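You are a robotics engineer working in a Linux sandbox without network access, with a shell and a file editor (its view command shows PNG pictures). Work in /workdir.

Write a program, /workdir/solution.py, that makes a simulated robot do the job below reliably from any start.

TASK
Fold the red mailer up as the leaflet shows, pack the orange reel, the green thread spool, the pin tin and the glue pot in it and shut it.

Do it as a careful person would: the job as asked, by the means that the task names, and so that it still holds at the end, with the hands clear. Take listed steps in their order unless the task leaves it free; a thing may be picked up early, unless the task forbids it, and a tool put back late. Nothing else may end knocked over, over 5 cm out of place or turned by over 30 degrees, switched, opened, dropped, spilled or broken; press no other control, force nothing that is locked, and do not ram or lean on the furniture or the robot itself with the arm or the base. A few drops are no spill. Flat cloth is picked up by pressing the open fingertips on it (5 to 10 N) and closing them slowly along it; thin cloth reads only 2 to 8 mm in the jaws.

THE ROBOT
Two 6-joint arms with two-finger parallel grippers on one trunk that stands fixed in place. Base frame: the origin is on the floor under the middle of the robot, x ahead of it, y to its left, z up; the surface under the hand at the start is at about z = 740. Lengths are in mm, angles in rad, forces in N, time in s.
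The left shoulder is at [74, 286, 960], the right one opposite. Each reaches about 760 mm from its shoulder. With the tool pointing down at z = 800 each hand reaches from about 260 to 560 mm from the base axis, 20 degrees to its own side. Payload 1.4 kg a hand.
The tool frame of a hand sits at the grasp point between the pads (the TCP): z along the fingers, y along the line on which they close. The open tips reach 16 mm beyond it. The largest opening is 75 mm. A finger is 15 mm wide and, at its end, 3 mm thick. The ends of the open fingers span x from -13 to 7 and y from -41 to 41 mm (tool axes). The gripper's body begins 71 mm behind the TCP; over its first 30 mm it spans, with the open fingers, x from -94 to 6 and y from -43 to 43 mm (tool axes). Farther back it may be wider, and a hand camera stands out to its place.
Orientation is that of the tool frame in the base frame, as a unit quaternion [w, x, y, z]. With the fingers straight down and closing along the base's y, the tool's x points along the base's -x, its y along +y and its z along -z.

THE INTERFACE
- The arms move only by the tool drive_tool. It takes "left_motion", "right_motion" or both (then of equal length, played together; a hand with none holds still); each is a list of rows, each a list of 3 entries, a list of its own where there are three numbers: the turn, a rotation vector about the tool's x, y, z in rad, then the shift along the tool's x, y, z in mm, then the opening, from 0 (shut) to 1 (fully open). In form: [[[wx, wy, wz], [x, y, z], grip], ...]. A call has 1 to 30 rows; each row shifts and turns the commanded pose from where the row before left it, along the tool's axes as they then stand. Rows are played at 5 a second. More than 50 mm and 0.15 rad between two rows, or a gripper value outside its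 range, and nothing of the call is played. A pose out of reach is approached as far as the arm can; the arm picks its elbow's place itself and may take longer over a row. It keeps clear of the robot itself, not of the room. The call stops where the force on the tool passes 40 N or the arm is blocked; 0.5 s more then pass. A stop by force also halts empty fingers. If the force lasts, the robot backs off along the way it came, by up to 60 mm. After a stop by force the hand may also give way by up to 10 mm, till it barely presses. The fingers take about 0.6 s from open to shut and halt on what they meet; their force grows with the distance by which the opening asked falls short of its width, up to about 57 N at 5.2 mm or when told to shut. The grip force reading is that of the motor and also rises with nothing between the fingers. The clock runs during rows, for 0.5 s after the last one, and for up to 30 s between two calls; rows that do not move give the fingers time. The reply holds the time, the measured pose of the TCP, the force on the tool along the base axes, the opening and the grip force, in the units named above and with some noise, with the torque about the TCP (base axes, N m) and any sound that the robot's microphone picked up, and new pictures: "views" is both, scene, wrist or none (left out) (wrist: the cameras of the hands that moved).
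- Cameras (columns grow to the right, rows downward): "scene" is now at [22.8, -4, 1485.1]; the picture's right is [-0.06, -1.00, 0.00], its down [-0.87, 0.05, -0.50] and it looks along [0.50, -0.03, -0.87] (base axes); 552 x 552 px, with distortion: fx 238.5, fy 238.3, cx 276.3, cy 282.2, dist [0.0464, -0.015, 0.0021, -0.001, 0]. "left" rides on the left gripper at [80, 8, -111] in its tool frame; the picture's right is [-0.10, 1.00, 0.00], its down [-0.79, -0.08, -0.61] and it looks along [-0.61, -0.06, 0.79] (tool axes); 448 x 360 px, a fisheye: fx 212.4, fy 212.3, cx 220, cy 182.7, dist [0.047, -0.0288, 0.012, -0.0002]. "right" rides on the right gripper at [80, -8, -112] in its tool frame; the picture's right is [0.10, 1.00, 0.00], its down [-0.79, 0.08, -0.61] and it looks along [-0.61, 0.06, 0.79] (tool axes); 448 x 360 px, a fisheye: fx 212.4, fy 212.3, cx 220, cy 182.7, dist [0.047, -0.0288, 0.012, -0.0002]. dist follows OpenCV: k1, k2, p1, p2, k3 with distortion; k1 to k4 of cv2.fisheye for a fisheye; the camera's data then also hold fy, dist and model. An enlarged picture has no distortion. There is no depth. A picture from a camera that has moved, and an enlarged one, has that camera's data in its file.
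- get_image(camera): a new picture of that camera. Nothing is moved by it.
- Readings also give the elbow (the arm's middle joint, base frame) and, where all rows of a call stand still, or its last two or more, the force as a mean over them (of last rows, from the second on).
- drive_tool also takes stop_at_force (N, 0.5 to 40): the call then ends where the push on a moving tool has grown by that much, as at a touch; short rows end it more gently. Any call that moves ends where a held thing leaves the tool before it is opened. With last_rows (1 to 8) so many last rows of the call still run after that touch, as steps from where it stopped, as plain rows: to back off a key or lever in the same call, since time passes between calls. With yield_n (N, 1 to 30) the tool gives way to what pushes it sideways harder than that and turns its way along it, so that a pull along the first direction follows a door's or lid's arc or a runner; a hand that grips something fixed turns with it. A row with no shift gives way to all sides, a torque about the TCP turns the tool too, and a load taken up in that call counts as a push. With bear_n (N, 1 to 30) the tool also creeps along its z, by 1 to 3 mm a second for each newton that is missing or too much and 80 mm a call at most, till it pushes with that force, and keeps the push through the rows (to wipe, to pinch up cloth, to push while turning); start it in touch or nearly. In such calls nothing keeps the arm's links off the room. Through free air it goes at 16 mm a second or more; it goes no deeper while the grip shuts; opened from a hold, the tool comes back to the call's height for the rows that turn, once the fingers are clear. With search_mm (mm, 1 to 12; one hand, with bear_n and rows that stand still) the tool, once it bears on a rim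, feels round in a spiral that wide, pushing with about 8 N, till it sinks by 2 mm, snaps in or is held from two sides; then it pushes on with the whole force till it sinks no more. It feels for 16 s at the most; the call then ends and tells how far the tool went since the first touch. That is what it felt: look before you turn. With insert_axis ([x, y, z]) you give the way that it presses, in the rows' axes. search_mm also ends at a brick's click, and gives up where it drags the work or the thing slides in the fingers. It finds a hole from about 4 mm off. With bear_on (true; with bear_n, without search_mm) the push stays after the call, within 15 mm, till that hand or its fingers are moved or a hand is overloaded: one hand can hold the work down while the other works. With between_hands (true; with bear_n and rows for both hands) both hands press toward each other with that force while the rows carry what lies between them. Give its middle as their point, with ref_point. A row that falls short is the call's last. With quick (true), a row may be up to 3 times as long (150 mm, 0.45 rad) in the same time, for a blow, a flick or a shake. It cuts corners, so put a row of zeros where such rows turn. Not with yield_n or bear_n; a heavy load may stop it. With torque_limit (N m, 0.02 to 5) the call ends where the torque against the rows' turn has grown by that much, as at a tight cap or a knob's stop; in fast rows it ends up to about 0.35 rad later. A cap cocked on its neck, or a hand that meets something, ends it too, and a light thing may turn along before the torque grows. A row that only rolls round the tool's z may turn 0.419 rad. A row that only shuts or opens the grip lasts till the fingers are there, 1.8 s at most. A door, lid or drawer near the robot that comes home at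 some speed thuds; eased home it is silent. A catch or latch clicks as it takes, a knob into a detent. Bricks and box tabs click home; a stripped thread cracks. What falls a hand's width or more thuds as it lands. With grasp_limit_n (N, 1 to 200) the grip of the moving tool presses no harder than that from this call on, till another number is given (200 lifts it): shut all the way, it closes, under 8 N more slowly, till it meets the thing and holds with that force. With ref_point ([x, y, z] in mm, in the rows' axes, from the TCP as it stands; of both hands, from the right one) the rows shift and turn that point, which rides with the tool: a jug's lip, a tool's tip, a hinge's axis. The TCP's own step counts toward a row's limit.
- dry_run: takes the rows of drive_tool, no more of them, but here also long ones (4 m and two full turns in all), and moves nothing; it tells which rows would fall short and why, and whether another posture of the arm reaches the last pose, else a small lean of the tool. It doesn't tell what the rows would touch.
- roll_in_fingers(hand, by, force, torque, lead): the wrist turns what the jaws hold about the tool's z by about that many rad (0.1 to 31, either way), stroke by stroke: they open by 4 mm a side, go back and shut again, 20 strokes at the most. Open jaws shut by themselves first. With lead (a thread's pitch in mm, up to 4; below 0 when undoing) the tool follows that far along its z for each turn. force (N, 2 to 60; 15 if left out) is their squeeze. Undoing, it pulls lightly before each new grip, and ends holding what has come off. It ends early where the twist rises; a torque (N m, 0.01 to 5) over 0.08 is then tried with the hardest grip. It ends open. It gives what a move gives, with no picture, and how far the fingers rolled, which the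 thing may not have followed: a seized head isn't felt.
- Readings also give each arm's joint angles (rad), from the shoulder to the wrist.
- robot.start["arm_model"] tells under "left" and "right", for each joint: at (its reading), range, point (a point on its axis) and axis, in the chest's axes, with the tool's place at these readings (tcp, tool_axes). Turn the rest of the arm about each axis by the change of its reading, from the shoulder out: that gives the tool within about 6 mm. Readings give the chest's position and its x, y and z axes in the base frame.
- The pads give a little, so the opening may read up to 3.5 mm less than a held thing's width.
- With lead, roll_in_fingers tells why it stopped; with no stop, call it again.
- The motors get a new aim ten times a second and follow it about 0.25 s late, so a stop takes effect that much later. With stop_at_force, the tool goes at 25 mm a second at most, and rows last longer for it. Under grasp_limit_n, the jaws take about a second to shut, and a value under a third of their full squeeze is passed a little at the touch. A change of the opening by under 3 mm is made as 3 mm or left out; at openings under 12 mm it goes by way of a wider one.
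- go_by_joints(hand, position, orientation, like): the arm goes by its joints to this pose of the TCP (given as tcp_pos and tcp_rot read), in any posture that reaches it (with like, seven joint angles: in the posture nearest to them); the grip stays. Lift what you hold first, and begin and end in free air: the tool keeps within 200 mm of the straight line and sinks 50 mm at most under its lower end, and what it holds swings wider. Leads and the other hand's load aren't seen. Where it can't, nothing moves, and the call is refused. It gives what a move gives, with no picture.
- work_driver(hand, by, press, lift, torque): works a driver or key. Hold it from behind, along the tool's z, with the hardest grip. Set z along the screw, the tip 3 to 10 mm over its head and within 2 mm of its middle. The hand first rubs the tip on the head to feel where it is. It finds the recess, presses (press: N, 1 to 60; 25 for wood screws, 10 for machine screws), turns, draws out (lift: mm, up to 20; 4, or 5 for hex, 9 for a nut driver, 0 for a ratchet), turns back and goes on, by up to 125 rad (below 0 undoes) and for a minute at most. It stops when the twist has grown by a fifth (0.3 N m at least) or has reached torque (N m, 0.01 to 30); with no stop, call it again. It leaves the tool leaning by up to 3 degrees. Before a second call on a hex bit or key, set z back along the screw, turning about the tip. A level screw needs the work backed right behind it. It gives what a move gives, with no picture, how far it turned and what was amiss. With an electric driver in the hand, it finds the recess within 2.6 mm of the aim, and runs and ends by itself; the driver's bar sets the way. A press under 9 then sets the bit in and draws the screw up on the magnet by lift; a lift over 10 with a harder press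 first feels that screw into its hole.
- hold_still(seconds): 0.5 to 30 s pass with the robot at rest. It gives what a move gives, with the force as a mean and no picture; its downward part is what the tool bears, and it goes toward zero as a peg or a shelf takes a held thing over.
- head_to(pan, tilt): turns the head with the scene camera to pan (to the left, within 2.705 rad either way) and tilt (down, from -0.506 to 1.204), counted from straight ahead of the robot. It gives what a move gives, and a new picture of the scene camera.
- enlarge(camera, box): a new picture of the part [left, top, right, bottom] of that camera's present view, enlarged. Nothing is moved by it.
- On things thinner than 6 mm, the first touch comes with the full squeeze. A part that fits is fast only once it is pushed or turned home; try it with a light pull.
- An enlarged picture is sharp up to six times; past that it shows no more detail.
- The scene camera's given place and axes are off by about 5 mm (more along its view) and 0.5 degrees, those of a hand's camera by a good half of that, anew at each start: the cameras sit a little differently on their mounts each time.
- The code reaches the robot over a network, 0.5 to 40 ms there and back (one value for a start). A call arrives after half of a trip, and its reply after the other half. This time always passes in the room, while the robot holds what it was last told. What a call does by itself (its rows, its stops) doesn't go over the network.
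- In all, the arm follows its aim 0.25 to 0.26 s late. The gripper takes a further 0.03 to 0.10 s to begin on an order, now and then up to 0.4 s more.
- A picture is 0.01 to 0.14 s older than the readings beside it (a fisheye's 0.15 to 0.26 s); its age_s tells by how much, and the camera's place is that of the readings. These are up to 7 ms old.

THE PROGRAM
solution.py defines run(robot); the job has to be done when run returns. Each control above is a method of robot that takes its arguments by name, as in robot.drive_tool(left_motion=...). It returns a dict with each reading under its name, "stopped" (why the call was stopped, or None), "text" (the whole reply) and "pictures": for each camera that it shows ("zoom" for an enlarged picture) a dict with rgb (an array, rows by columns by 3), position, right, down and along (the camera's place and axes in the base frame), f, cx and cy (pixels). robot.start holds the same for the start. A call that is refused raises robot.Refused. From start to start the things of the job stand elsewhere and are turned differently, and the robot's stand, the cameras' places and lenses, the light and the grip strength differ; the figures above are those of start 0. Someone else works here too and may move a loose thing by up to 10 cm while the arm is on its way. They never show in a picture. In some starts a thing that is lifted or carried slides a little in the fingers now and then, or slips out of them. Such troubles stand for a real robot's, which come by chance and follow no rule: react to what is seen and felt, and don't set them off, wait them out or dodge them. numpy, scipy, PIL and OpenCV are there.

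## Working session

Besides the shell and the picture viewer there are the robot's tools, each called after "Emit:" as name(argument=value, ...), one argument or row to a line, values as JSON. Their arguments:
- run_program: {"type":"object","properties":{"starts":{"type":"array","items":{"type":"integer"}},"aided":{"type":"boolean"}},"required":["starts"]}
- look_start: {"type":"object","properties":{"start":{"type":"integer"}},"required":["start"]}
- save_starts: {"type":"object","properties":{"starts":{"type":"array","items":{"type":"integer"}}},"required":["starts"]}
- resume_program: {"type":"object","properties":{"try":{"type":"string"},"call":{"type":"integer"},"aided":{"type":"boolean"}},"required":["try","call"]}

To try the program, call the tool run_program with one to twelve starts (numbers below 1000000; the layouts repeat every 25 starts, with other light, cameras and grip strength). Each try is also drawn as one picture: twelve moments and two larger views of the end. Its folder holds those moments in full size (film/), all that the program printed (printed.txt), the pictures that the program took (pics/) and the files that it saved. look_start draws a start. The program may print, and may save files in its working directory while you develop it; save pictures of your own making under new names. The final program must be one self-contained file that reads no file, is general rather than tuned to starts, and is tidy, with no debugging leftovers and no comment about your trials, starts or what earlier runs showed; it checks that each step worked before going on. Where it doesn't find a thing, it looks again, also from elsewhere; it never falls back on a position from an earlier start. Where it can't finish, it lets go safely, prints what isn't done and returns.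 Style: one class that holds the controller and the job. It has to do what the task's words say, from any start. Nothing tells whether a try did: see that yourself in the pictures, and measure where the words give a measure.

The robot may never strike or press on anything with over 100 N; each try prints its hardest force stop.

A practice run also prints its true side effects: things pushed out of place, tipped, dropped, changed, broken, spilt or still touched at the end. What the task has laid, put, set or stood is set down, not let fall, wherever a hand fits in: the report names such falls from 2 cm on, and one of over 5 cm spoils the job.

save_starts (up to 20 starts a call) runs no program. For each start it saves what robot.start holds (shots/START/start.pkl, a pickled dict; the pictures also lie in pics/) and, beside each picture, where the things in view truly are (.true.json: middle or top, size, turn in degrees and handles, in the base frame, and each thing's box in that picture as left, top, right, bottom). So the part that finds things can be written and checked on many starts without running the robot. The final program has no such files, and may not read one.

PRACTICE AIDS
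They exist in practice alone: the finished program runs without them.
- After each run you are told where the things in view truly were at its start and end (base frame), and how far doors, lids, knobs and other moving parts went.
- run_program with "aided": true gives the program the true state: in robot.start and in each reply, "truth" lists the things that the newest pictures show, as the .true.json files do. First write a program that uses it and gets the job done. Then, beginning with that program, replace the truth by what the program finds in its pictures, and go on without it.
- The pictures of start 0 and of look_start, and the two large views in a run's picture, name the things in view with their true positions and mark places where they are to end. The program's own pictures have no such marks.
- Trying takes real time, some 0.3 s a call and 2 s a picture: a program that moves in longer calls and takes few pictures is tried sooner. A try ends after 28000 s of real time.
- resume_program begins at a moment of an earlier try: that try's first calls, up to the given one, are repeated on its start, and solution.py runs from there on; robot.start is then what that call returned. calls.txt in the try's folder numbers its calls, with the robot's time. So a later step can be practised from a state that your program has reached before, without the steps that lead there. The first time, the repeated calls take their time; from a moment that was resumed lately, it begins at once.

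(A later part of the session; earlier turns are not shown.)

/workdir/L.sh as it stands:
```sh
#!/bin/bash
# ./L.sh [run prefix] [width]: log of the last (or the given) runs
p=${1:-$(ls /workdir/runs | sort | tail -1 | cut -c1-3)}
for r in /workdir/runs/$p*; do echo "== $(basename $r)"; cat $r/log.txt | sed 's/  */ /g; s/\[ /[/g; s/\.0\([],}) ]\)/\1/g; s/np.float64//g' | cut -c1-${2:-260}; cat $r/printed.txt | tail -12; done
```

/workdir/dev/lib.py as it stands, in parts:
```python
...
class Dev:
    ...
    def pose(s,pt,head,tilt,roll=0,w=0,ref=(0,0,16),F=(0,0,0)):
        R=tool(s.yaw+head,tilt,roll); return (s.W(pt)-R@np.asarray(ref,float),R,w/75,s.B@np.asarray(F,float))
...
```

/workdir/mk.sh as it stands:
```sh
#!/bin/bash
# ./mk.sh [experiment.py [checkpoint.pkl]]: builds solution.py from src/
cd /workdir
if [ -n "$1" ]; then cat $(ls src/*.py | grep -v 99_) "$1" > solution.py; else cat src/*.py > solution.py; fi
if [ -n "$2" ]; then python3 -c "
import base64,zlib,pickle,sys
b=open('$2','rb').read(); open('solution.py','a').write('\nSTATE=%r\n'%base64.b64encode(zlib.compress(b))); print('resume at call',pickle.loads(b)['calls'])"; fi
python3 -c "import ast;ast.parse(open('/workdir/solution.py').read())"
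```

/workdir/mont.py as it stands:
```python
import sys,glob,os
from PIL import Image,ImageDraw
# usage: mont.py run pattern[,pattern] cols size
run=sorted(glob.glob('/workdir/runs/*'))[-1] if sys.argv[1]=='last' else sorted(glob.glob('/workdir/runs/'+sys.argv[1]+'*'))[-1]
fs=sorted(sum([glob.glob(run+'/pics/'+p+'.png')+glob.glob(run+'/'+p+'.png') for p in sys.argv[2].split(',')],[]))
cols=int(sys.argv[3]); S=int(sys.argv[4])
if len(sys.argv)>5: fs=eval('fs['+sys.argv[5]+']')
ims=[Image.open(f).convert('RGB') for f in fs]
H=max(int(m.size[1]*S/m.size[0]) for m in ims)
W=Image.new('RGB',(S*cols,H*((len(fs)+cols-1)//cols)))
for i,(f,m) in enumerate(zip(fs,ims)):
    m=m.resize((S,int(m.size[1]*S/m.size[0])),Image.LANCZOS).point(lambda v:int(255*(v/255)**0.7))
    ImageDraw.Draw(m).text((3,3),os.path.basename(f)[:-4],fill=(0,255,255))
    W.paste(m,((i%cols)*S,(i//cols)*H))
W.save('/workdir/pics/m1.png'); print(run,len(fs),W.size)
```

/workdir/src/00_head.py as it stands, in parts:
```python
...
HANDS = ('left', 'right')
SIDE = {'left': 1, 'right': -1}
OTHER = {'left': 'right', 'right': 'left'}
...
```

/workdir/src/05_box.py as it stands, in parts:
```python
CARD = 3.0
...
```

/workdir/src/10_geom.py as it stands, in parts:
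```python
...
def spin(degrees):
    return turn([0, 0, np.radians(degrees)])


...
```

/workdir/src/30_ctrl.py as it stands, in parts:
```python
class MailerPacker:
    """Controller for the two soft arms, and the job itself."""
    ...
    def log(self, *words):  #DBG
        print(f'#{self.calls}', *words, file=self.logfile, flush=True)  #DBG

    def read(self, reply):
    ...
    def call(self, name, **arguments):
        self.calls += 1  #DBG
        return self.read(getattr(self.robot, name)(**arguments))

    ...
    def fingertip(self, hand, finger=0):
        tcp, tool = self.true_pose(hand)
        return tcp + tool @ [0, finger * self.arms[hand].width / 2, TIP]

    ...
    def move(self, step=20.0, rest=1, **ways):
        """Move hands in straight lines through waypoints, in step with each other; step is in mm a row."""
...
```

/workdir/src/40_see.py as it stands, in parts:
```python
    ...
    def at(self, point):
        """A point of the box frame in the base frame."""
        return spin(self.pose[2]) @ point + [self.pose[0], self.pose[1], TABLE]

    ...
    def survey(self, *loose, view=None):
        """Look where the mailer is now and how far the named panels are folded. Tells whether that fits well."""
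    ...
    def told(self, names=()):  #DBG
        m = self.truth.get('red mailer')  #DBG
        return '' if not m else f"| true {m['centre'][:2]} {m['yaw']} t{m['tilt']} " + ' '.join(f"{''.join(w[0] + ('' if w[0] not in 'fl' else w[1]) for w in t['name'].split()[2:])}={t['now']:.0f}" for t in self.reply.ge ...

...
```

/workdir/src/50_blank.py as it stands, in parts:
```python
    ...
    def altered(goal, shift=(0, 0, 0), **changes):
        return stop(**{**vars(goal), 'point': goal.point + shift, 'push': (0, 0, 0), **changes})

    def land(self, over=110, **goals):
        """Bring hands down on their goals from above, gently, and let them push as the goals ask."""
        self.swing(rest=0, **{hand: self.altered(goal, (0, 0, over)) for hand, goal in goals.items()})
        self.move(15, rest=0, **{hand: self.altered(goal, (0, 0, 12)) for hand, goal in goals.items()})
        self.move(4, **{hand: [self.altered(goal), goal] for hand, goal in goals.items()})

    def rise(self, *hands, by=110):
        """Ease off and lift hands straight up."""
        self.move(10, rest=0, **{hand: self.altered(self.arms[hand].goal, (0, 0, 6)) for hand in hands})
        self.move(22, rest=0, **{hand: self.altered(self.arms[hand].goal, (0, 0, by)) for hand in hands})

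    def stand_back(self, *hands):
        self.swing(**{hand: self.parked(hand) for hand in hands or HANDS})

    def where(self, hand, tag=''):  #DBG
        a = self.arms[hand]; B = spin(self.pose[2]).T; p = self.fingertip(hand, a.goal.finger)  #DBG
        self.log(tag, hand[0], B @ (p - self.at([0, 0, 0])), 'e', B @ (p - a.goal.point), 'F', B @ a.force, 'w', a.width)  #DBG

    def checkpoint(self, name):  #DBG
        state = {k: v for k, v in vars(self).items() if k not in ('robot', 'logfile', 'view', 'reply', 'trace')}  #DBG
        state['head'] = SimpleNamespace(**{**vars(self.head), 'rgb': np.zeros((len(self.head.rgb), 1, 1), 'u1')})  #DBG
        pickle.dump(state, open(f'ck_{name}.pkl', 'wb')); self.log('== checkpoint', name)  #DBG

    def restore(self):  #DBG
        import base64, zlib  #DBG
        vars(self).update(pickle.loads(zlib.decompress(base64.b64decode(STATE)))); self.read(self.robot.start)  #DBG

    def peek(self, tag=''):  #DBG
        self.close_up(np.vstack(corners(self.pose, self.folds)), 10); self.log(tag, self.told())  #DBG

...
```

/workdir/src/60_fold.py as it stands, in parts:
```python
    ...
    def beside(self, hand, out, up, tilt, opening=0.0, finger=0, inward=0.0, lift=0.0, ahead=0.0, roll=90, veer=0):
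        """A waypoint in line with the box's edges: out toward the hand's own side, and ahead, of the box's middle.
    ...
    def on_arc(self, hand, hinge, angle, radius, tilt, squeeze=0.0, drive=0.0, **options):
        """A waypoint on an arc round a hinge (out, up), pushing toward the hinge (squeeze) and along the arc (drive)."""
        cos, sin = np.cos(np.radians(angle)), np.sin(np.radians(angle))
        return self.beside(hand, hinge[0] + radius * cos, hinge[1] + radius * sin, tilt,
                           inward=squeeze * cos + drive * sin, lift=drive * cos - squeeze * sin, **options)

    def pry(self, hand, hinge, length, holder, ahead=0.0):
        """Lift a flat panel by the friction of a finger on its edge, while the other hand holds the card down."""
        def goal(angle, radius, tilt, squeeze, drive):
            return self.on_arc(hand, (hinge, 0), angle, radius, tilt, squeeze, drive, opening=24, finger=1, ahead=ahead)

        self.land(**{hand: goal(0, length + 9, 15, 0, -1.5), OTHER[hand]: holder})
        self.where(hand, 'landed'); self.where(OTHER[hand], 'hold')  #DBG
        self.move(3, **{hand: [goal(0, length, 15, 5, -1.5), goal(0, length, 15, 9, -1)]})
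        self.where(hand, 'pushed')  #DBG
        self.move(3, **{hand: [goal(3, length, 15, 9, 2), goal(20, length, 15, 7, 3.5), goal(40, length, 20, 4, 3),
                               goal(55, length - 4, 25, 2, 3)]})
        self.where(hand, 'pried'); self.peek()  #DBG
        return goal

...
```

View /workdir/pics/m1.png

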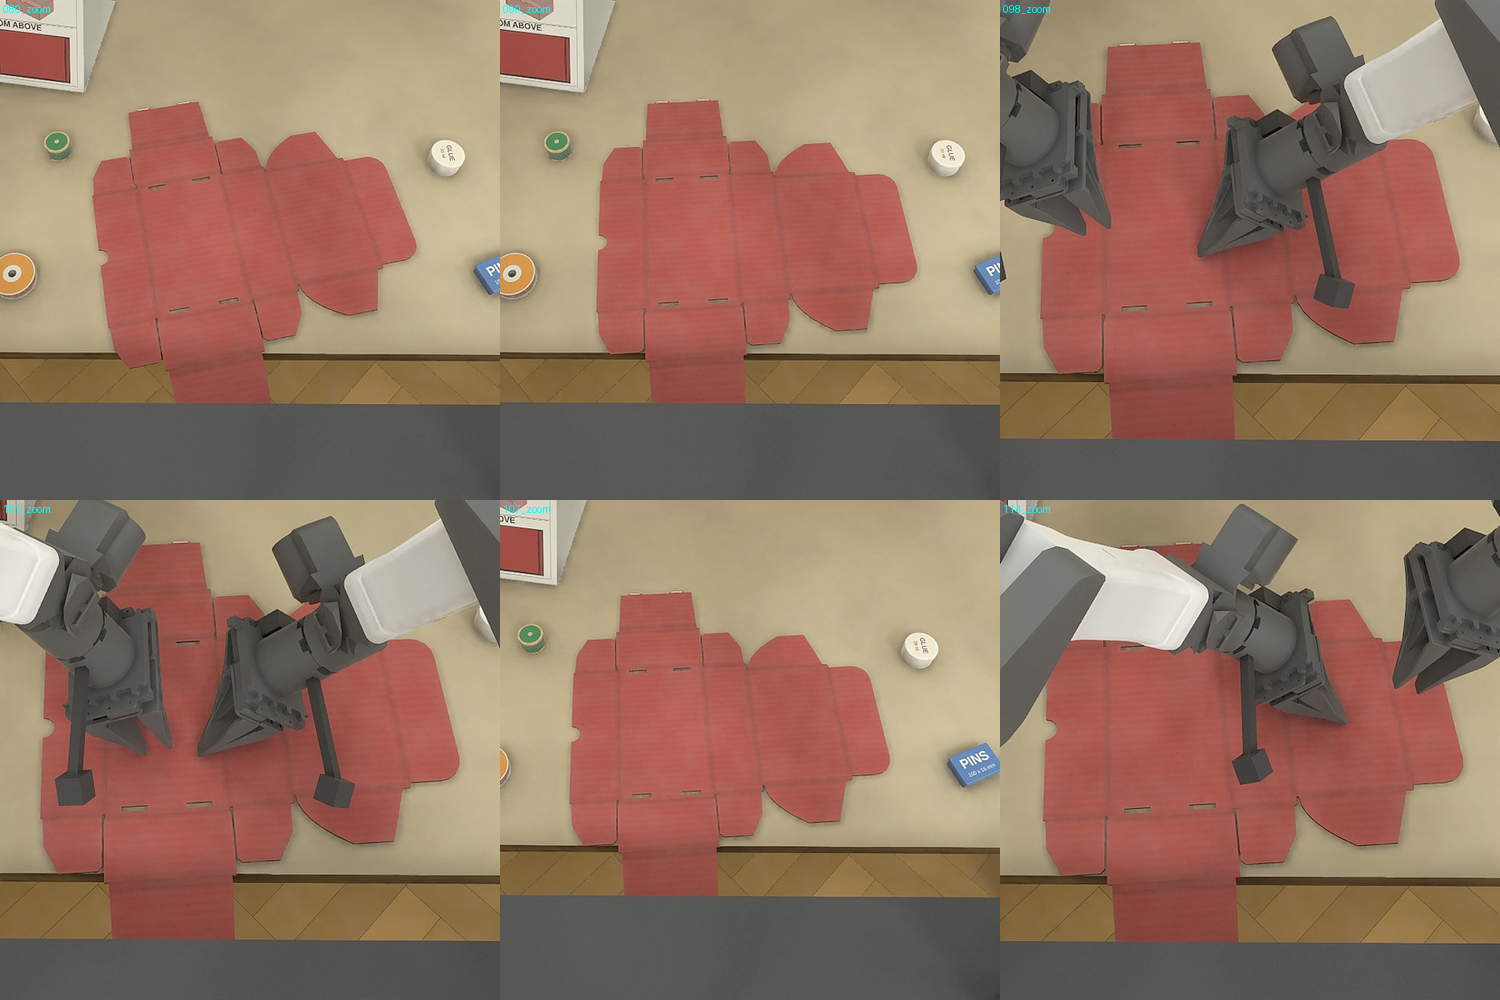

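```bash
cd /workdir && cat > ex/p1.py <<'EOF'

def trial(j,hand,hinge,length,tilt,push,opening,down,ahead,pics=False):
    def goal(angle, radius, squeeze, drive):
        return j.on_arc(hand, (hinge, 0), angle, radius, tilt, squeeze, drive, opening=opening, finger=1, ahead=ahead)
    j.log('--- trial',hand,tilt,push,opening,down)
    j.land(60,**{hand: goal(0, length + 9, 0, -down)})
    def show(tag):
        j.where(hand,tag)
        j.call('enlarge',camera=hand,box=[160,130,280,230]); j.log(j.told())
    j.where(hand,'landed')
    j.move(3, **{hand: [goal(0, length, 5, -down), goal(0, length, push, -down)]}); show('pushed')
    for a,d in ((1,0),(4,0),(8,0.5),(14,1),(25,1)):
        j.move(2, **{hand: goal(a,length,push,d)}); show(f'a{a}')
    j.move(6, **{hand: goal(25,length+25,0,0)})

def run(robot):
    j=MailerPacker(robot); j.restore()
    j.land(right=j.beside('right', 35, CARD, 45, lift=-25, ahead=-30))
    j.move(3,right=j.beside('right', 35, CARD, 45, lift=-25, ahead=-30,inward=4))
    trial(j,'left',56.5,58.5,15,15,24,4,-30)
    j.rise(*HANDS); j.stand_back(); j.survey('front')
EOF
./mk.sh ex/p1.py runs/017_start24/ck_B.pkl
```

```text
resume at call 73
```

Emit:
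resume_program(
  try="017_start24",
  call=73,
  aided=true,
)

```text
start 24: the program ran to its end; ended at 176 s after 24 calls; force stops 0; side effects: none; picture: runs/018_start24/film.png
truly, at the start (base frame, mm): red mailer middle [441.0, -41.0, 741.0], turned -75.0 degrees; orange reel middle [335.0, 239.0, 748.0], turned -17.0 degrees; red mailer inside top [445.0, -40.0, 743.0], turned -75.0 degrees; green thread spool middle [521.0, 208.0, 753.0], turned -32.0 degrees; pin tin middle [342.0, -353.0, 748.0], turned -68.0 degrees; glue pot middle [505.0, -315.0, 753.0], turned -179.0 degrees; red mailer left inner wall middle [391.0, 140.0, 741.0], turned to 0.0 degrees (shut 90.0, open 0.0); leaflet middle [750.0, 379.0, 873.0], turned -99.0 degrees; red mailer right front ear middle [390.0, -174.0, 741.0], turned to -0.0 degrees (shut 90.0, open 0.0); red mailer left wall top middle [400.0, 109.0, 741.0], turned to 0.0 degrees (shut 90.0, open 0.0); red mailer right inner wall middle [491.0, -223.0, 741.0], turned to 0.0 degrees (shut 90.0, open 0.0)
truly, at the end (base frame, mm): red mailer middle [393.0, 29.0, 742.0], turned -176.0 degrees; orange reel middle [335.0, 239.0, 748.0], turned -17.0 degrees; red mailer inside top [393.0, 25.0, 743.0], turned -176.0 degrees; green thread spool middle [521.0, 208.0, 753.0], turned -32.0 degrees; pin tin middle [342.0, -353.0, 748.0], turned -68.0 degrees; glue pot middle [505.0, -315.0, 753.0], turned -179.0 degrees; red mailer tuck flap middle [410.0, -222.0, 742.0], turned to 0.0 degrees (shut 90.0, open 0.0); red mailer right lid wing middle [301.0, -149.0, 742.0], turned to 0.4 degrees (shut 90.0, open 0.0)
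truly, parts that move: red mailer left inner wall turns from 90 (shut) to 0 (open) degrees: 0 at the start, 0 to 0 on the way, -0 at the end; red mailer right front ear turns from 90 (shut) to 0 (open) degrees: -0 at the start, -0 to 0.2 on the way, 0.2 at the end; red mailer left wall top turns from 90 (shut) to 0 (open) degrees: 0 at the start, 0 to 0.4 on the way, 0.3 at the end; red mailer right inner wall turns from 90 (shut) to 0 (open) degrees: 0 at the start, 0 to 0.1 on the way, 0 at the end; red mailer right wall top turns from 90 (shut) to 0 (open) degrees: 0 at the start, 0 to 0.1 on the way, 0.1 at the end; red mailer left outer wall turns from 90 (shut) to 0 (open) degrees: -0 at the start, -0 to 0.1 on the way, 0 at the end; red mailer left front ear turns from 90 (shut) to 0 (open) degrees: -0 at the start, -0 to 0.1 on the way, 0.1 at the end; red mailer left back ear turns from 90 (shut) to 0 (open) degrees: 0 at the start, 0 to 0.4 on the way, 0.4 at the end
```

```bash
cd /workdir && ./L.sh; python3 mont.py last '*_zoom' 3 500 ':6'
```

```text
== 018_start24
#73 !! None 3.31 times; it has an f, cx and cy of its own
#77 --- trial left 15 15 24 4
#80 landed l [31.8 -124. 1.5] e [1.8 -0. 1.5] F [0.1 -1.3 9.6] w 23.8
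#81 pushed l [33.1 -113.4 2.3] e [3.1 1.6 2.3] F [6.5 -16.9 7.9] w 25.1
#82 | true [393, 29] -176 t0 
#83 a1 l [31.2 -112.8 2.5] e [1.2 2.2 1.4] F [5. -16.2 2. ] w 25.3
#84 | true [393, 29] -176 t0 
#85 a4 l [31.3 -112.8 2.3] e [1.3 2.1 -1.8] F [-0.4 -13.8 -5.1] w 25.3
#86 | true [393, 29] -176 t0 
#87 a8 l [31.3 -112.8 4.9] e [1.3 1.6 -3.3] F [0.6 -14.5 -5.4] w 25.3
#88 | true [393, 29] -176 t0 frw=3
#89 a14 l [31.2 -112. 8.2] e [1.2 1.2 -5.9] F [0.6 -14.1 -5.9] w 25.3
#90 | true [393, 29] -176 t0 frw=6
#91 a25 l [31.6 -111.9 11.8] e [1.6 -2.3 -12.9] F [-0. -13.7 -5.4] w 25.1
#92 | true [393, 29] -176 t0 frw=10
#97 survey [393. 28. -176.2] {'front': 2} 240 1 | true [393, 29] -176 t0 
/workdir/runs/018_start24 6 (1500, 1000)
```

View /workdir/pics/m1.png

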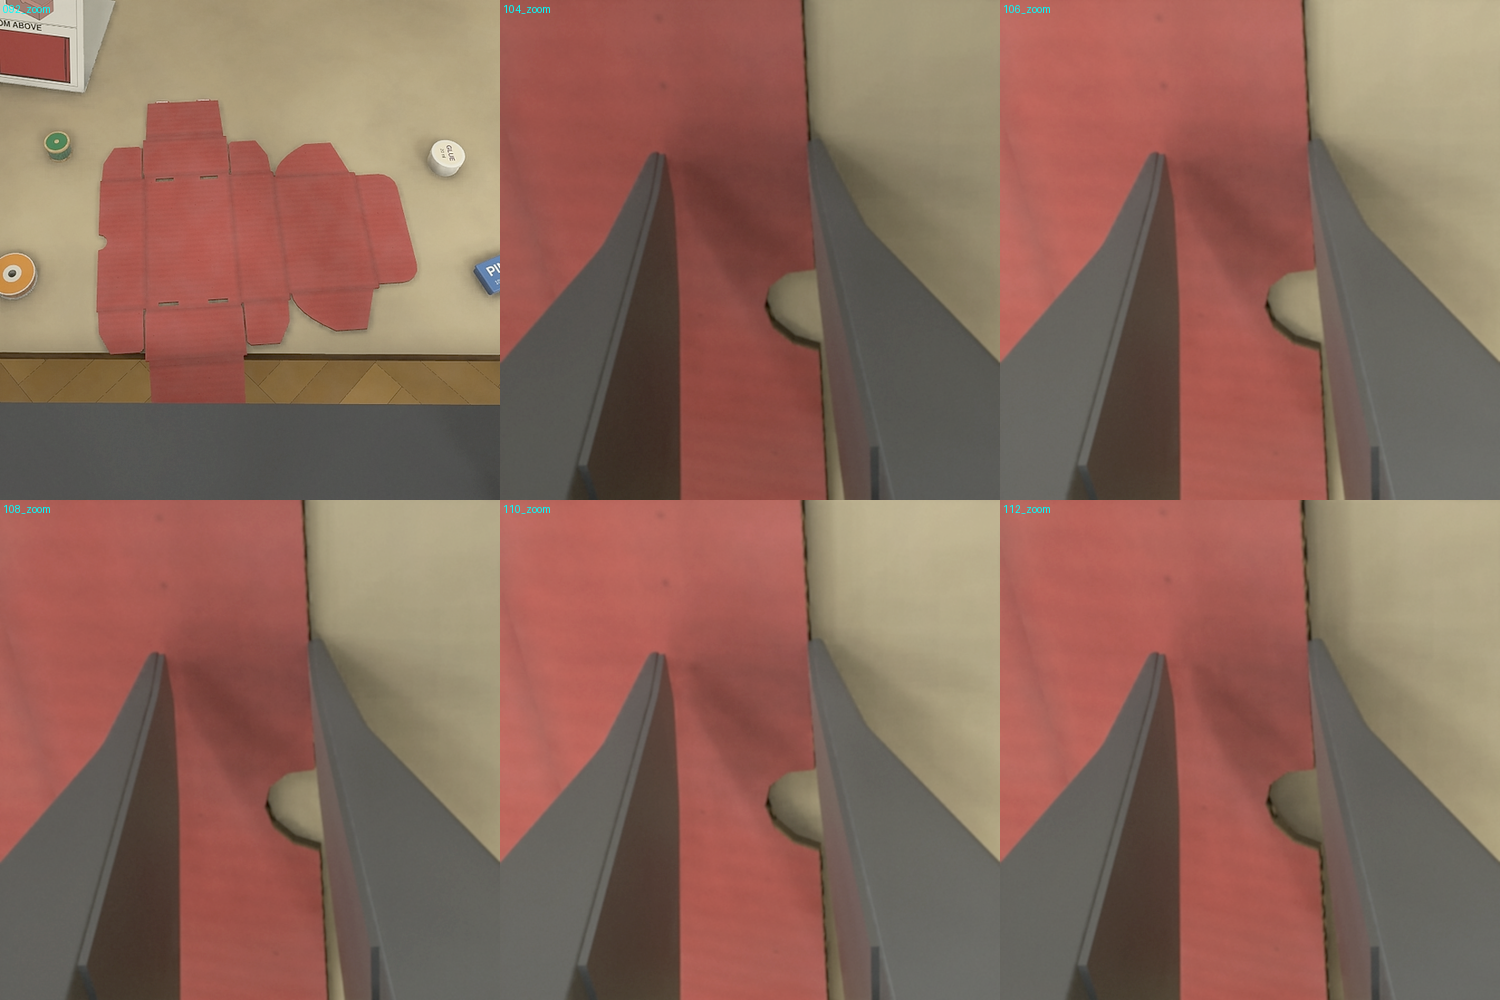

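```bash
cd /workdir && cat > ex/p1.py <<'EOF'

def trial(j,hand,hinge,length,tilt,push,opening,down,ahead,steps):
    def goal(angle, radius, squeeze, drive):
        return j.on_arc(hand, (hinge, 0), angle, radius, tilt, squeeze, drive, opening=opening, finger=1, ahead=ahead)
    j.log('--- trial',hand,tilt,push,opening,down)
    j.land(60,**{hand: goal(0, length + 9, 0, -down)})
    def show(tag):
        j.where(hand,tag)
        j.call('enlarge',camera=hand,box=[140,100,300,250]); j.log(j.told())
    j.where(hand,'landed')
    j.move(3, **{hand: [goal(0, length, 5, -down), goal(0, length, push, -down)]}); j.where(hand,'pushed')
    for s in steps:
        j.move(3, **{hand: goal(*s)}); show(str(s))

def run(robot):
    j=MailerPacker(robot); j.restore()
    j.land(right=j.beside('right', 35, CARD, 45, lift=-25, ahead=-30))
    j.move(3,right=j.beside('right', 35, CARD, 45, lift=-25, ahead=-30,inward=4))
    trial(j,'left',56.5,58.5,15,15,24,4,-30,[(3,58.5,15,2),(10,58.5,15,4.5),(25,58.5,14,5),(40,58.5,12,5),(55,58.5,10,5),(70,58.5,10,5),(90,58.5,10,5),(110,58.5,10,5),(130,58.5,10,5)])
    j.rise(*HANDS); j.stand_back(); j.survey('front')
EOF
./mk.sh ex/p1.py runs/017_start24/ck_B.pkl
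```

```text
resume at call 73
```

Emit:
resume_program(
  try="017_start24",
  call=73,
  aided=true,
)

```text
start 24: the program ran to its end; ended at 184 s after 30 calls; force stops 0; side effects: none; picture: runs/019_start24/film.png
truly, at the start (base frame, mm): red mailer middle [441.0, -41.0, 741.0], turned -75.0 degrees; orange reel middle [335.0, 239.0, 748.0], turned -17.0 degrees; red mailer inside top [445.0, -40.0, 743.0], turned -75.0 degrees; green thread spool middle [521.0, 208.0, 753.0], turned -32.0 degrees; pin tin middle [342.0, -353.0, 748.0], turned -68.0 degrees; glue pot middle [505.0, -315.0, 753.0], turned -179.0 degrees; red mailer left inner wall middle [391.0, 140.0, 741.0], turned to 0.0 degrees (shut 90.0, open 0.0); leaflet middle [750.0, 379.0, 873.0], turned -99.0 degrees; red mailer right front ear middle [390.0, -174.0, 741.0], turned to -0.0 degrees (shut 90.0, open 0.0); red mailer left wall top middle [400.0, 109.0, 741.0], turned to 0.0 degrees (shut 90.0, open 0.0); red mailer right inner wall middle [491.0, -223.0, 741.0], turned to 0.0 degrees (shut 90.0, open 0.0)
truly, at the end (base frame, mm): red mailer middle [392.0, 22.0, 741.0], turned -174.0 degrees; orange reel middle [335.0, 239.0, 748.0], turned -17.0 degrees; red mailer inside top [393.0, 18.0, 743.0], turned -174.0 degrees; green thread spool middle [521.0, 208.0, 753.0], turned -32.0 degrees; pin tin middle [342.0, -353.0, 748.0], turned -68.0 degrees; glue pot middle [505.0, -315.0, 753.0], turned -179.0 degrees; red mailer tuck flap middle [420.0, -228.0, 741.0], turned to 0.0 degrees (shut 90.0, open 0.0); red mailer right lid wing middle [308.0, -160.0, 742.0], turned to 0.4 degrees (shut 90.0, open 0.0)
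truly, parts that move: red mailer left inner wall turns from 90 (shut) to 0 (open) degrees: 0 at the start, 0 to 0 on the way, 0 at the end; red mailer right front ear turns from 90 (shut) to 0 (open) degrees: -0 at the start, -0 to 0.2 on the way, 0.2 at the end; red mailer left wall top turns from 90 (shut) to 0 (open) degrees: 0 at the start, 0 to 0 on the way, 0 at the end; red mailer right inner wall turns from 90 (shut) to 0 (open) degrees: 0 at the start, 0 to 0 on the way, 0 at the end; red mailer tuck flap turns from 90 (shut) to 0 (open) degrees: 0 at the start, 0 to 0 on the way, 0 at the end; red mailer right lid wing turns from 90 (shut) to 0 (open) degrees: 0.4 at the start, 0.4 to 0.4 on the way, 0.4 at the end; red mailer back wall turns from 90 (shut) to 0 (open) degrees: -0 at the start, -0 to -0 on the way, 0 at the end; red mailer right back ear turns from 90 (shut) to 0 (open) degrees: 0.4 at the start, 0.4 to 0.4 on the way, 0.4 at the end
```

```bash
cd /workdir && ./L.sh; python3 mont.py last '*_zoom' 5 340 '1:'
```

```text
== 019_start24
#73 !! None 3.31 times; it has an f, cx and cy of its own
#77 --- trial left 15 15 24 4
#80 landed l [31.8 -124. 1.5] e [1.8 -0. 1.5] F [0. -1.4 9.5] w 23.8
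#81 pushed l [33. -113.5 2.6] e [3. 1.5 2.6] F [7.3 -17.9 8.3] w 25.1
#82 (3, 58.5, 15, 2) l [31.9 -112.7 5.7] e [1.9 2.3 2.7] F [1.1 -15. -5.4] w 25.3
#83 | true [393, 29] -176 t0 frw=4
#84 (10, 58.5, 15, 4.5) l [32.1 -111.5 13.4] e [2.1 2.6 3.3] F [-0. -16.2 -4.6] w 25.3
#85 | true [393, 29] -176 t0 frw=11
#86 (25, 58.5, 14, 5) l [32.1 -109.5 21.4] e [2.1 -0. -3.3] F [0.4 -15.7 -4.5] w 25.3
#87 | true [393, 29] -176 t0 frw=19
#88 (40, 58.5, 12, 5) l [31.3 -104.4 33.7] e [1.3 -3.1 -3.9] F [1.3 -13.7 -2.2] w 25.0
#89 | true [393, 29] -176 t0 frw=32
#90 (55, 58.5, 10, 5) l [32.3 -99. 40.9] e [2.3 -9. -7. ] F [-0.2 -10.6 0.1] w 24.8
#91 | true [393, 29] -176 t0 frw=42
#92 (70, 58.5, 10, 5) l [32.9 -95.2 45.1] e [2.9 -18.7 -9.9] F [5.4 -13.9 4.8] w 24.8
#93 | true [393, 29] -176 t0 frw=47
#94 (90, 58.5, 10, 5) l [32.6 -96.9 43.1] e [2.6 -40.4 -15.4] F [4.8 -13.3 6.2] w 24.8
#95 | true [393, 29] -176 t0 frw=44
#96 (110, 58.5, 10, 5) l [33. -106.1 31. ] e [3. -69.6 -24. ] F [2.8 -13.9 6.4] w 25.0
#97 | true [393, 29] -176 t0 frw=30
#98 (130, 58.5, 10, 5) l [35.2 -112.6 15.4] e [5.2 -93.7 -29.5] F [3.3 -14.7 4.6] w 25.0
#99 | true [393, 29] -176 t0 frw=13
#103 survey [393. 21.3 -173.8] {'front': 18} 240 1 | true [392, 22] -174 t0 
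/workdir/runs/019_start24 10 (1700, 680)
```

View /workdir/pics/m1.png

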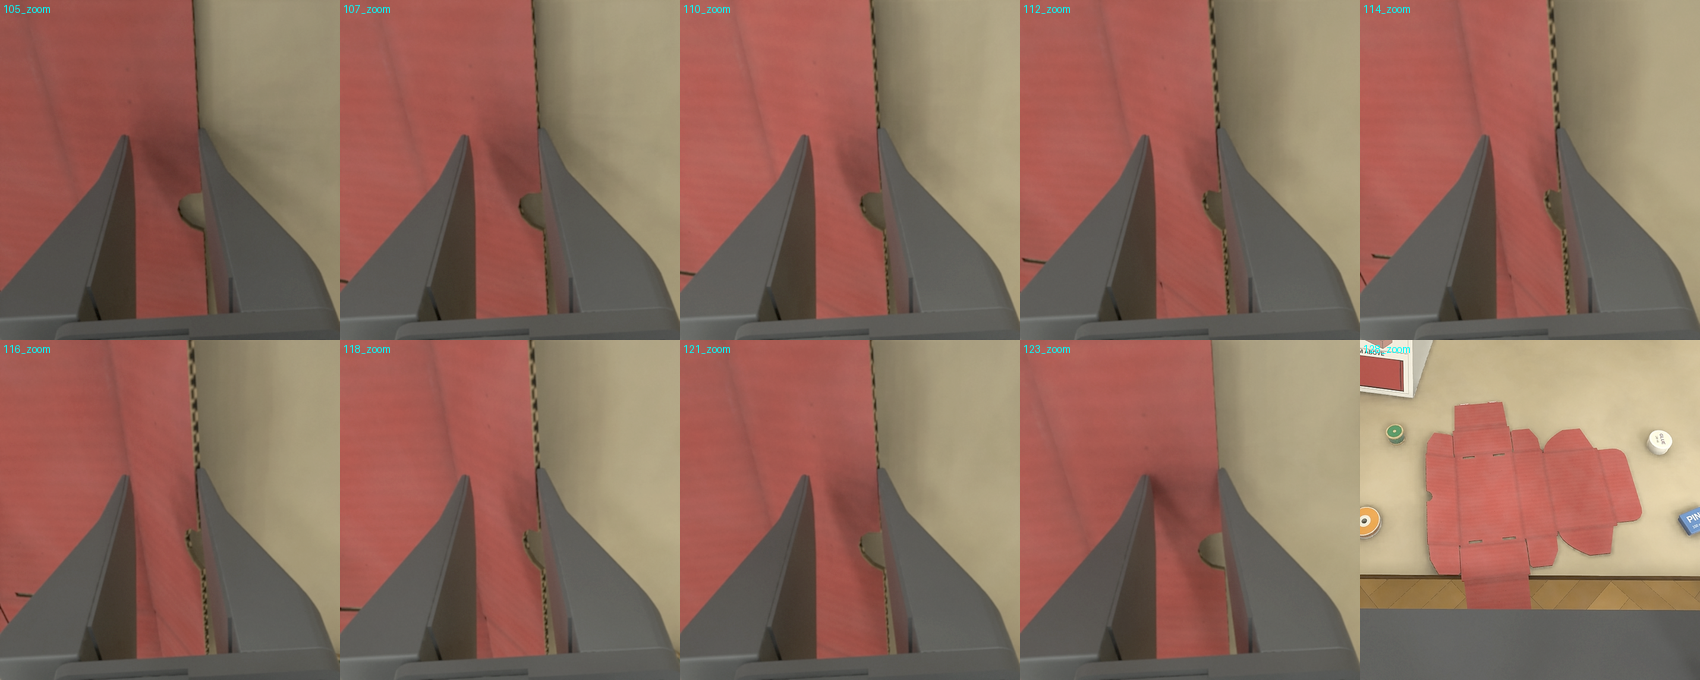

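```bash
cd /workdir && python3 - <<'EOF'
s=open('src/60_fold.py').read()
i=s.index('    def pry(')
s=s[:i]+'''    def polar(self, hand, hinge, finger=0):
        """Angle and radius of a fingertip about a hinge (out, up)."""
        side, axes = SIDE[hand], spin((self.pose[2] + 45) % 90 - 45)
        _, out, up = axes.T @ (self.fingertip(hand, side * finger) - self.at([0, 0, 0])) * [1, side, 1] - [0, *hinge]
        return np.degrees(np.arctan2(up, out)), np.hypot(out, up)

    def pry(self, hand, hinge, length, until, need, ahead=0.0):
        """Lift a flat panel by the friction of a fingertip on its edge; need is the force that its crease takes."""
        def goal(angle, squeeze, drive, radius=length):
            return self.on_arc(hand, (hinge, 2), angle, radius, 15, squeeze, drive, opening=24, finger=1, ahead=ahead)

        self.land(60, **{hand: goal(-2, 0, -4, length + 9)})
        self.move(3, **{hand: [goal(-2, 5, -4), goal(-2, 15, -4)]})
        self.move(3, **{hand: [goal(2, 15, 2), goal(12, 15, need)]})
        for _ in range(until // 6):
            angle, radius = self.polar(hand, (hinge, 2), 1)
            self.where(hand, f'pry {angle:.0f} {radius:.1f}'); self.call('get_image', camera=hand); self.log(self.told())  #DBG
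            if angle > until or radius < length - 9:
                break
            squeeze = np.interp(angle, [10, 60, 100], [15, 10, 8])
            self.move(4, **{hand: goal(angle + 15, squeeze, need + 0.2 * squeeze)})
        return angle > until
'''
open('src/60_fold.py','w').write(s)
EOF
cat > ex/p1.py <<'EOF'

def run(robot):
    j=MailerPacker(robot); j.restore()
    j.land(right=j.beside('right', 30, CARD, 45, lift=-25, ahead=-30))
    j.move(3,right=j.beside('right', 30, CARD, 45, lift=-25, ahead=-30,inward=3))
    j.log(j.pry('left',56.5,58.5,150,4.5,-30))
    j.peek()
    j.rise(*HANDS); j.stand_back(); j.folds['front']=80; j.survey('front')
EOF
./mk.sh ex/p1.py runs/017_start24/ck_B.pkl
```

```text
resume at call 73
```

Emit:
resume_program(
  try="017_start24",
  call=73,
  aided=true,
)

```text
start 24: the program ran to its end; ended at 177 s after 21 calls; force stops 0; side effects: none; picture: runs/020_start24/film.png
truly, at the start (base frame, mm): red mailer middle [441.0, -41.0, 741.0], turned -75.0 degrees; orange reel middle [335.0, 239.0, 748.0], turned -17.0 degrees; red mailer inside top [445.0, -40.0, 743.0], turned -75.0 degrees; green thread spool middle [521.0, 208.0, 753.0], turned -32.0 degrees; pin tin middle [342.0, -353.0, 748.0], turned -68.0 degrees; glue pot middle [505.0, -315.0, 753.0], turned -179.0 degrees; red mailer left inner wall middle [391.0, 140.0, 741.0], turned to 0.0 degrees (shut 90.0, open 0.0); leaflet middle [750.0, 379.0, 873.0], turned -99.0 degrees; red mailer right front ear middle [390.0, -174.0, 741.0], turned to -0.0 degrees (shut 90.0, open 0.0); red mailer left wall top middle [400.0, 109.0, 741.0], turned to 0.0 degrees (shut 90.0, open 0.0); red mailer right inner wall middle [491.0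, -223.0, 741.0], turned to 0.0 degrees (shut 90.0, open 0.0)
truly, at the end (base frame, mm): red mailer middle [392.0, 28.0, 742.0], turned -176.0 degrees; orange reel middle [335.0, 239.0, 748.0], turned -17.0 degrees; red mailer inside top [393.0, 24.0, 743.0], turned -176.0 degrees; green thread spool middle [521.0, 208.0, 753.0], turned -32.0 degrees; pin tin middle [342.0, -353.0, 748.0], turned -68.0 degrees; glue pot middle [505.0, -315.0, 753.0], turned -179.0 degrees; red mailer tuck flap middle [409.0, -223.0, 742.0], turned to 0.0 degrees (shut 90.0, open 0.0); red mailer right lid wing middle [300.0, -150.0, 742.0], turned to 0.4 degrees (shut 90.0, open 0.0)
truly, parts that move: red mailer left inner wall turns from 90 (shut) to 0 (open) degrees: 0 at the start, 0 to 0 on the way, 0 at the end; red mailer right front ear turns from 90 (shut) to 0 (open) degrees: -0 at the start, -0 to 0.2 on the way, 0.2 at the end; red mailer left wall top turns from 90 (shut) to 0 (open) degrees: 0 at the start, 0 to 0 on the way, 0 at the end; red mailer right inner wall turns from 90 (shut) to 0 (open) degrees: 0 at the start, 0 to 0 on the way, 0 at the end; red mailer tuck flap turns from 90 (shut) to 0 (open) degrees: 0 at the start, 0 to 0 on the way, 0 at the end; red mailer right lid wing turns from 90 (shut) to 0 (open) degrees: 0.4 at the start, 0.4 to 0.4 on the way, 0.4 at the end; red mailer back wall turns from 90 (shut) to 0 (open) degrees: -0 at the start, -0 to -0 on the way, 0 at the end; red mailer right back ear turns from 90 (shut) to 0 (open) degrees: 0.4 at the start, 0.4 to 0.4 on the way, 0.4 at the end
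```

```bash
cd /workdir && ./L.sh | paste - - | cut -c1-200; python3 mont.py last '*_left,*_zoom' 6 280 '1:'
```

```text
== 020_start24	#73 !! None 3.31 times; it has an f, cx and cy of its own
#82 pry 15 55.6 l [31.3 -110.2 16.5] e [1.3 3.5 2.3] F [0.5 -14.6 -5.5] w 25.3	#83 | true [392, 28] -176 t0 frw=14
#84 pry 44 56.7 l [31.3 -97.1 41.5] e [1.3 10. 10.2] F [2.6 -14.4 1.5] w 25.0	#85 | true [392, 28] -176 t0 frw=42
#86 pry 109 72.6 l [18.8 -33.3 70.8] e [-11.2 53.1 18.5] F [5.2 -2.7 -2.2] w 24.0	#87 | true [392, 28] -176 t0 frw=42
#88 pry 116 30 l [37.8 -43.1 28.9] e [7.8 -19. -21.8] F [5.7 -5. 1.3] w 24.0	#89 | true [392, 28] -176 t0 frw=42
#89 False	#90 | true [392, 28] -176 t0 frw=42
#94 survey [392.7 27.1 -176.2] {'front': 40} 246 1 | true [392, 28] -176 t0 	
/workdir/runs/020_start24 6 (1680, 280)
```

View /workdir/pics/m1.png

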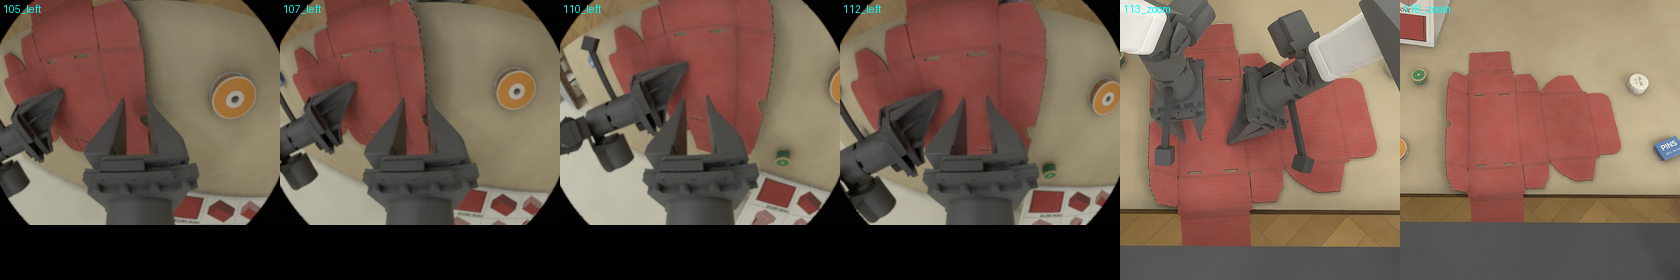

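```bash
cd /workdir && python3 - <<'EOF'
s=open('src/60_fold.py').read()
i=s.index('    def pry(')
s=s[:i]+'''    def pry(self, hand, hinge, length, need, ahead=0.0):
        """Crease a flat panel up by the friction of a fingertip on its edge; need is the force that this takes."""
        def goal(angle, squeeze, drive, radius=length - 2):
            return self.on_arc(hand, (hinge, 2), angle, radius, 15, squeeze, drive, opening=24, finger=1, ahead=ahead)

        self.land(60, **{hand: goal(-2, 0, -4, length + 9)})
        self.move(3, rest=0, **{hand: [goal(-2, 5, -4), goal(-2, 15, -4)]})
        self.move(3, **{hand: [goal(2, 15, 2), goal(12, 15, need)]})
        for _ in range(6):
            angle, radius = self.polar(hand, (hinge, 2), 1)
            self.where(hand, f'pry {angle:.0f} {radius:.1f}')  #DBG
            if angle > 42 or radius < length - 9:
                break
            self.move(4, **{hand: goal(angle + 13, np.interp(angle, [10, 40], [14, 10]), need + 1.2)})
        self.move(5, **{hand: [goal(angle, 0, need), goal(angle, 0, 0, length + 8), goal(20, 0, 0, length + 22)]})

    def hold(self, hand, out, tilt, ahead=0.0, brace=3.0):
        """Hold the card down under shut fingers."""
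        self.land(**{hand: self.beside(hand, out, CARD, tilt, lift=-25, ahead=ahead)})
        self.move(4, rest=0, **{hand: self.beside(hand, out, CARD, tilt, lift=-25, ahead=ahead, inward=brace)})

    def fold_front(self, hand):
        def goal(angle, radius, tilt=35, drive=0.0):
            return self.on_arc(hand, (56.5, 2), angle, radius, tilt, 0, drive, ahead=-25)

        self.hold(OTHER[hand], 30, 45, -25)
        self.pry(hand, 56.5, 58.5, 4.5, -25)
        self.move(8, rest=0, **{hand: [goal(8, 76), goal(6, 50)]})
        self.peek()  #DBG
        self.move(5, **{hand: [goal(angle, 45, 35, 4) for angle in (25, 50, 75, 100, 120, 140, 158)]})
        self.where(hand, 'over'); self.peek()  #DBG
        self.move(10, rest=0, **{hand: [goal(130, 50, 35, 1), goal(100, 52), goal(70, 56)]})
        self.rise(*HANDS)
        self.stand_back()
        self.folds['front'] = 90
        self.survey('front')

    def fold_back(self, hand):
        other = OTHER[hand]
        self.hold(other, -195, 45)
        self.pry(hand, 225.2, 52.8, 4.2)
        self.rise(*HANDS)
        self.stand_back()
        self.folds['flap'] = 20
        self.survey('flap', 'front')
        self.checkpoint('flap')  #DBG

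    def raise_back(self, hand):
        other = OTHER[hand]

        def goal(angle, radius, tilt, drive):
            return self.on_arc(hand, (56.5, 0), angle, radius, tilt, 0, drive)

        self.land(**{hand: goal(1, 232, 54, 0), other: self.beside(other, -5, CARD, 32, lift=-18)})
        for way in ([goal(1, 208, 54, 0), goal(6, 204, 62, 1)], [goal(20, 198, 68, 1.3)],
                    [goal(35, 185, 68, 1.3), goal(50, 165, 68, 1.3)],
                    [goal(70, 130, 62, 1.5), goal(85, 95, 55, 2)],
                    [goal(98, 65, 50, 2.5), goal(106, 50, 45, 3)]):
            self.move(6, **{hand: way})
            self.where(hand, 'raise'); self.peek()  #DBG
        self.move(10, rest=0, **{other: self.altered(self.arms[other].goal, (0, 0, 5))})
        self.move(15, **{other: [self.beside(other, 40, 75, 32), self.beside(other, 160, 130, 32)]})
        for way in ([goal(125, 48, 40, 3.5), goal(140, 48, 35, 4)], [goal(157, 48, 30, 5)]):
            self.move(4, **{hand: way})
            self.where(hand, 'over'); self.peek()  #DBG
        self.move(8, rest=0, **{hand: [goal(130, 52, 40, 1), goal(100, 54, 48, 0), goal(70, 58, 48, 0),
                                       goal(50, 130, 45, 0)]})
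        self.stand_back()
        self.folds['back'] = 90
        self.survey('back', 'lid', 'flap', 'front')
'''
open('src/60_fold.py','w').write(s)
EOF
cat > ex/p1.py <<'EOF'

def run(robot):
    j=MailerPacker(robot); j.restore()
    j.fold_front('left'); j.checkpoint('front')
    j.fold_back('right')
    j.raise_back('right'); j.checkpoint('back')
EOF
./mk.sh ex/p1.py runs/017_start24/ck_B.pkl
```

```text
resume at call 73
```

Emit:
resume_program(
  try="017_start24",
  call=73,
  aided=true,
)

```text
start 24: the program ran to its end; ended at 270 s after 58 calls; force stops 0; side effects: none; picture: runs/021_start24/film.png
truly, at the start (base frame, mm): red mailer middle [441.0, -41.0, 741.0], turned -75.0 degrees; orange reel middle [335.0, 239.0, 748.0], turned -17.0 degrees; red mailer inside top [445.0, -40.0, 743.0], turned -75.0 degrees; green thread spool middle [521.0, 208.0, 753.0], turned -32.0 degrees; pin tin middle [342.0, -353.0, 748.0], turned -68.0 degrees; glue pot middle [505.0, -315.0, 753.0], turned -179.0 degrees; red mailer left inner wall middle [391.0, 140.0, 741.0], turned to 0.0 degrees (shut 90.0, open 0.0); leaflet middle [750.0, 379.0, 873.0], turned -99.0 degrees; red mailer right front ear middle [390.0, -174.0, 741.0], turned to -0.0 degrees (shut 90.0, open 0.0); red mailer left wall top middle [400.0, 109.0, 741.0], turned to 0.0 degrees (shut 90.0, open 0.0); red mailer right inner wall middle [491.0, -223.0, 741.0], turned to 0.0 degrees (shut 90.0, open 0.0)
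truly, at the end (base frame, mm): red mailer middle [386.0, 60.0, 741.0], turned -174.0 degrees; orange reel middle [335.0, 239.0, 748.0], turned -17.0 degrees; red mailer inside top [386.0, 56.0, 743.0], turned -174.0 degrees; green thread spool middle [521.0, 208.0, 753.0], turned -32.0 degrees; pin tin middle [342.0, -353.0, 748.0], turned -68.0 degrees; glue pot middle [505.0, -303.0, 753.0], turned -178.0 degrees; red mailer tuck flap middle [410.0, -190.0, 742.0], turned to 0.0 degrees (shut 90.0, open 0.0)
truly, parts that move: red mailer left inner wall turns from 90 (shut) to 0 (open) degrees: 0 at the start, 0 to 0 on the way, 0 at the end; red mailer right front ear turns from 90 (shut) to 0 (open) degrees: -0 at the start, -18.6 to 0.2 on the way, -6.4 at the end; red mailer left wall top turns from 90 (shut) to 0 (open) degrees: 0 at the start, 0 to 0.3 on the way, 0.3 at the end; red mailer right inner wall turns from 90 (shut) to 0 (open) degrees: 0 at the start, 0 to 0 on the way, 0 at the end; red mailer tuck flap turns from 90 (shut) to 0 (open) degrees: 0 at the start, 0 to 13.3 on the way, 0 at the end; red mailer right lid wing turns from 90 (shut) to 0 (open) degrees: 0.4 at the start, 0.3 to 0.4 on the way, 0.3 at the end; red mailer back wall turns from 90 (shut) to 0 (open) degrees: -0 at the start, -0 to -0 on the way, 0 at the end; red mailer right back ear turns from 90 (shut) to 0 (open) degrees: 0.4 at the start, 0.4 to 0.4 on the way, 0.4 at the end
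```

```bash
cd /workdir && ./L.sh; python3 mont.py last '*_zoom' 4 400 '1:'
```

```text
== 021_start24
#73 !! None 3.31 times; it has an f, cx and cy of its own
#82 pry 14 56 l [27.8 -111. 15.2] e [2.8 0.8 1.4] F [-1. -13.9 -5.3] w 25.3
#83 pry 24 56.4 l [27.7 -108. 25.1] e [2.7 -0.9 -2.2] F [1.9 -14.5 -3.9] w 25.1
#84 pry 36 57.1 l [27.6 -102.8 35.4] e [2.6 -1.3 -0.7] F [0.1 -14. -0.8] w 25.0
#85 pry 49 57.9 l [27.7 -94.3 45.9] e [2.7 -0.6 1.4] F [1.2 -11.7 1.3] w 24.8
#88 | true [393, 29] -176 t0 frw=21
#89 over l [26.2 -24.8 27.9] e [1.2 -10. 9. ] F [5.3 -11. 13.7] w 0.0
#90 | true [393, 29] -176 t0 frw=144 rfre=-19 lefre=-19
#95 survey [392.9 27.2 -176.1] {'front': 75} 207 0.85 | true [393, 28] -176 t0 
#95 == checkpoint front
#98 !! stopped in row 20 (left hand): the arm was blocked; the commanded pose is now the measured one stopped in row 20 (left hand): the arm was blocked; the commanded pose is now the measured one
#99 !! stopped in row 16 (left hand): the arm was blocked; the commanded pose is now the measured one stopped in row 16 (left hand): the arm was blocked; the commanded pose is now the measured one
#104 pry 35 19.8 r [-7.3 241.5 13.3] e [-7.3 -33.4 0.8] F [-1.8 8.8 -6.6] w 25.0
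#109 survey [387. 59.8 -174.6] {'flap': 1, 'front': 74} 207 0.87 | true [387, 60] -175 t0 
#109 == checkpoint flap
#113 raise r [-7.7 251.1 28.9] e [-7.7 -8.2 7.5] F [7. -4.7 3.6] w 0.0
#114 | true [387, 60] -175 t0 frw=71 rfre=-6 lefre=-6
#115 raise r [-9. 236.6 74.2] e [-9. -6. 6.5] F [0. 0.5 -3.6] w 0.0
#116 | true [387, 60] -175 t0 frw=71 rfre=-6 lefre=-6
#117 raise r [-6.9 158.7 133.7] e [-6.9 -3.9 7.3] F [-8.2 4.3 -2.9] w 0.0
#118 | true [387, 60] -175 t0 frw=70 rfre=-6 lefre=-6
#119 raise r [-8.9 57.7 106.5] e [-8.9 -7.1 11.8] F [7.9 2.3 2.2] w 0.0
#120 | true [387, 60] -175 t0 frw=70 rfre=-6 lefre=-6
#121 raise r [-8.9 31.3 59.8] e [-8.9 -11.4 11.8] F [7.2 2.6 1.5] w 0.0
#122 | true [387, 60] -175 t0 frw=70 rfre=-6 lefre=-6
#125 over r [-7.6 10.6 34.7] e [-7.6 -9.1 3.8] F [7.3 4. 0.8] w 0.0
#126 | true [386, 60] -174 t0 frw=70 lefre=-6 rfre=-6
#127 over r [-4.3 8.4 14.8] e [-4.3 -3.9 -3.9] F [8.2 4.5 1.4] w 0.0
#128 | true [386, 60] -174 t0 frw=70 lefre=-6 rfre=-6
#131 survey [385.3 59.7 -174.5] {'back': 2, 'lid': -2, 'flap': 0, 'front': 69} 219 0.93 | true [386, 60] -174 t0 
#131 == checkpoint back
/workdir/runs/021_start24 12 (1600, 1200)
```

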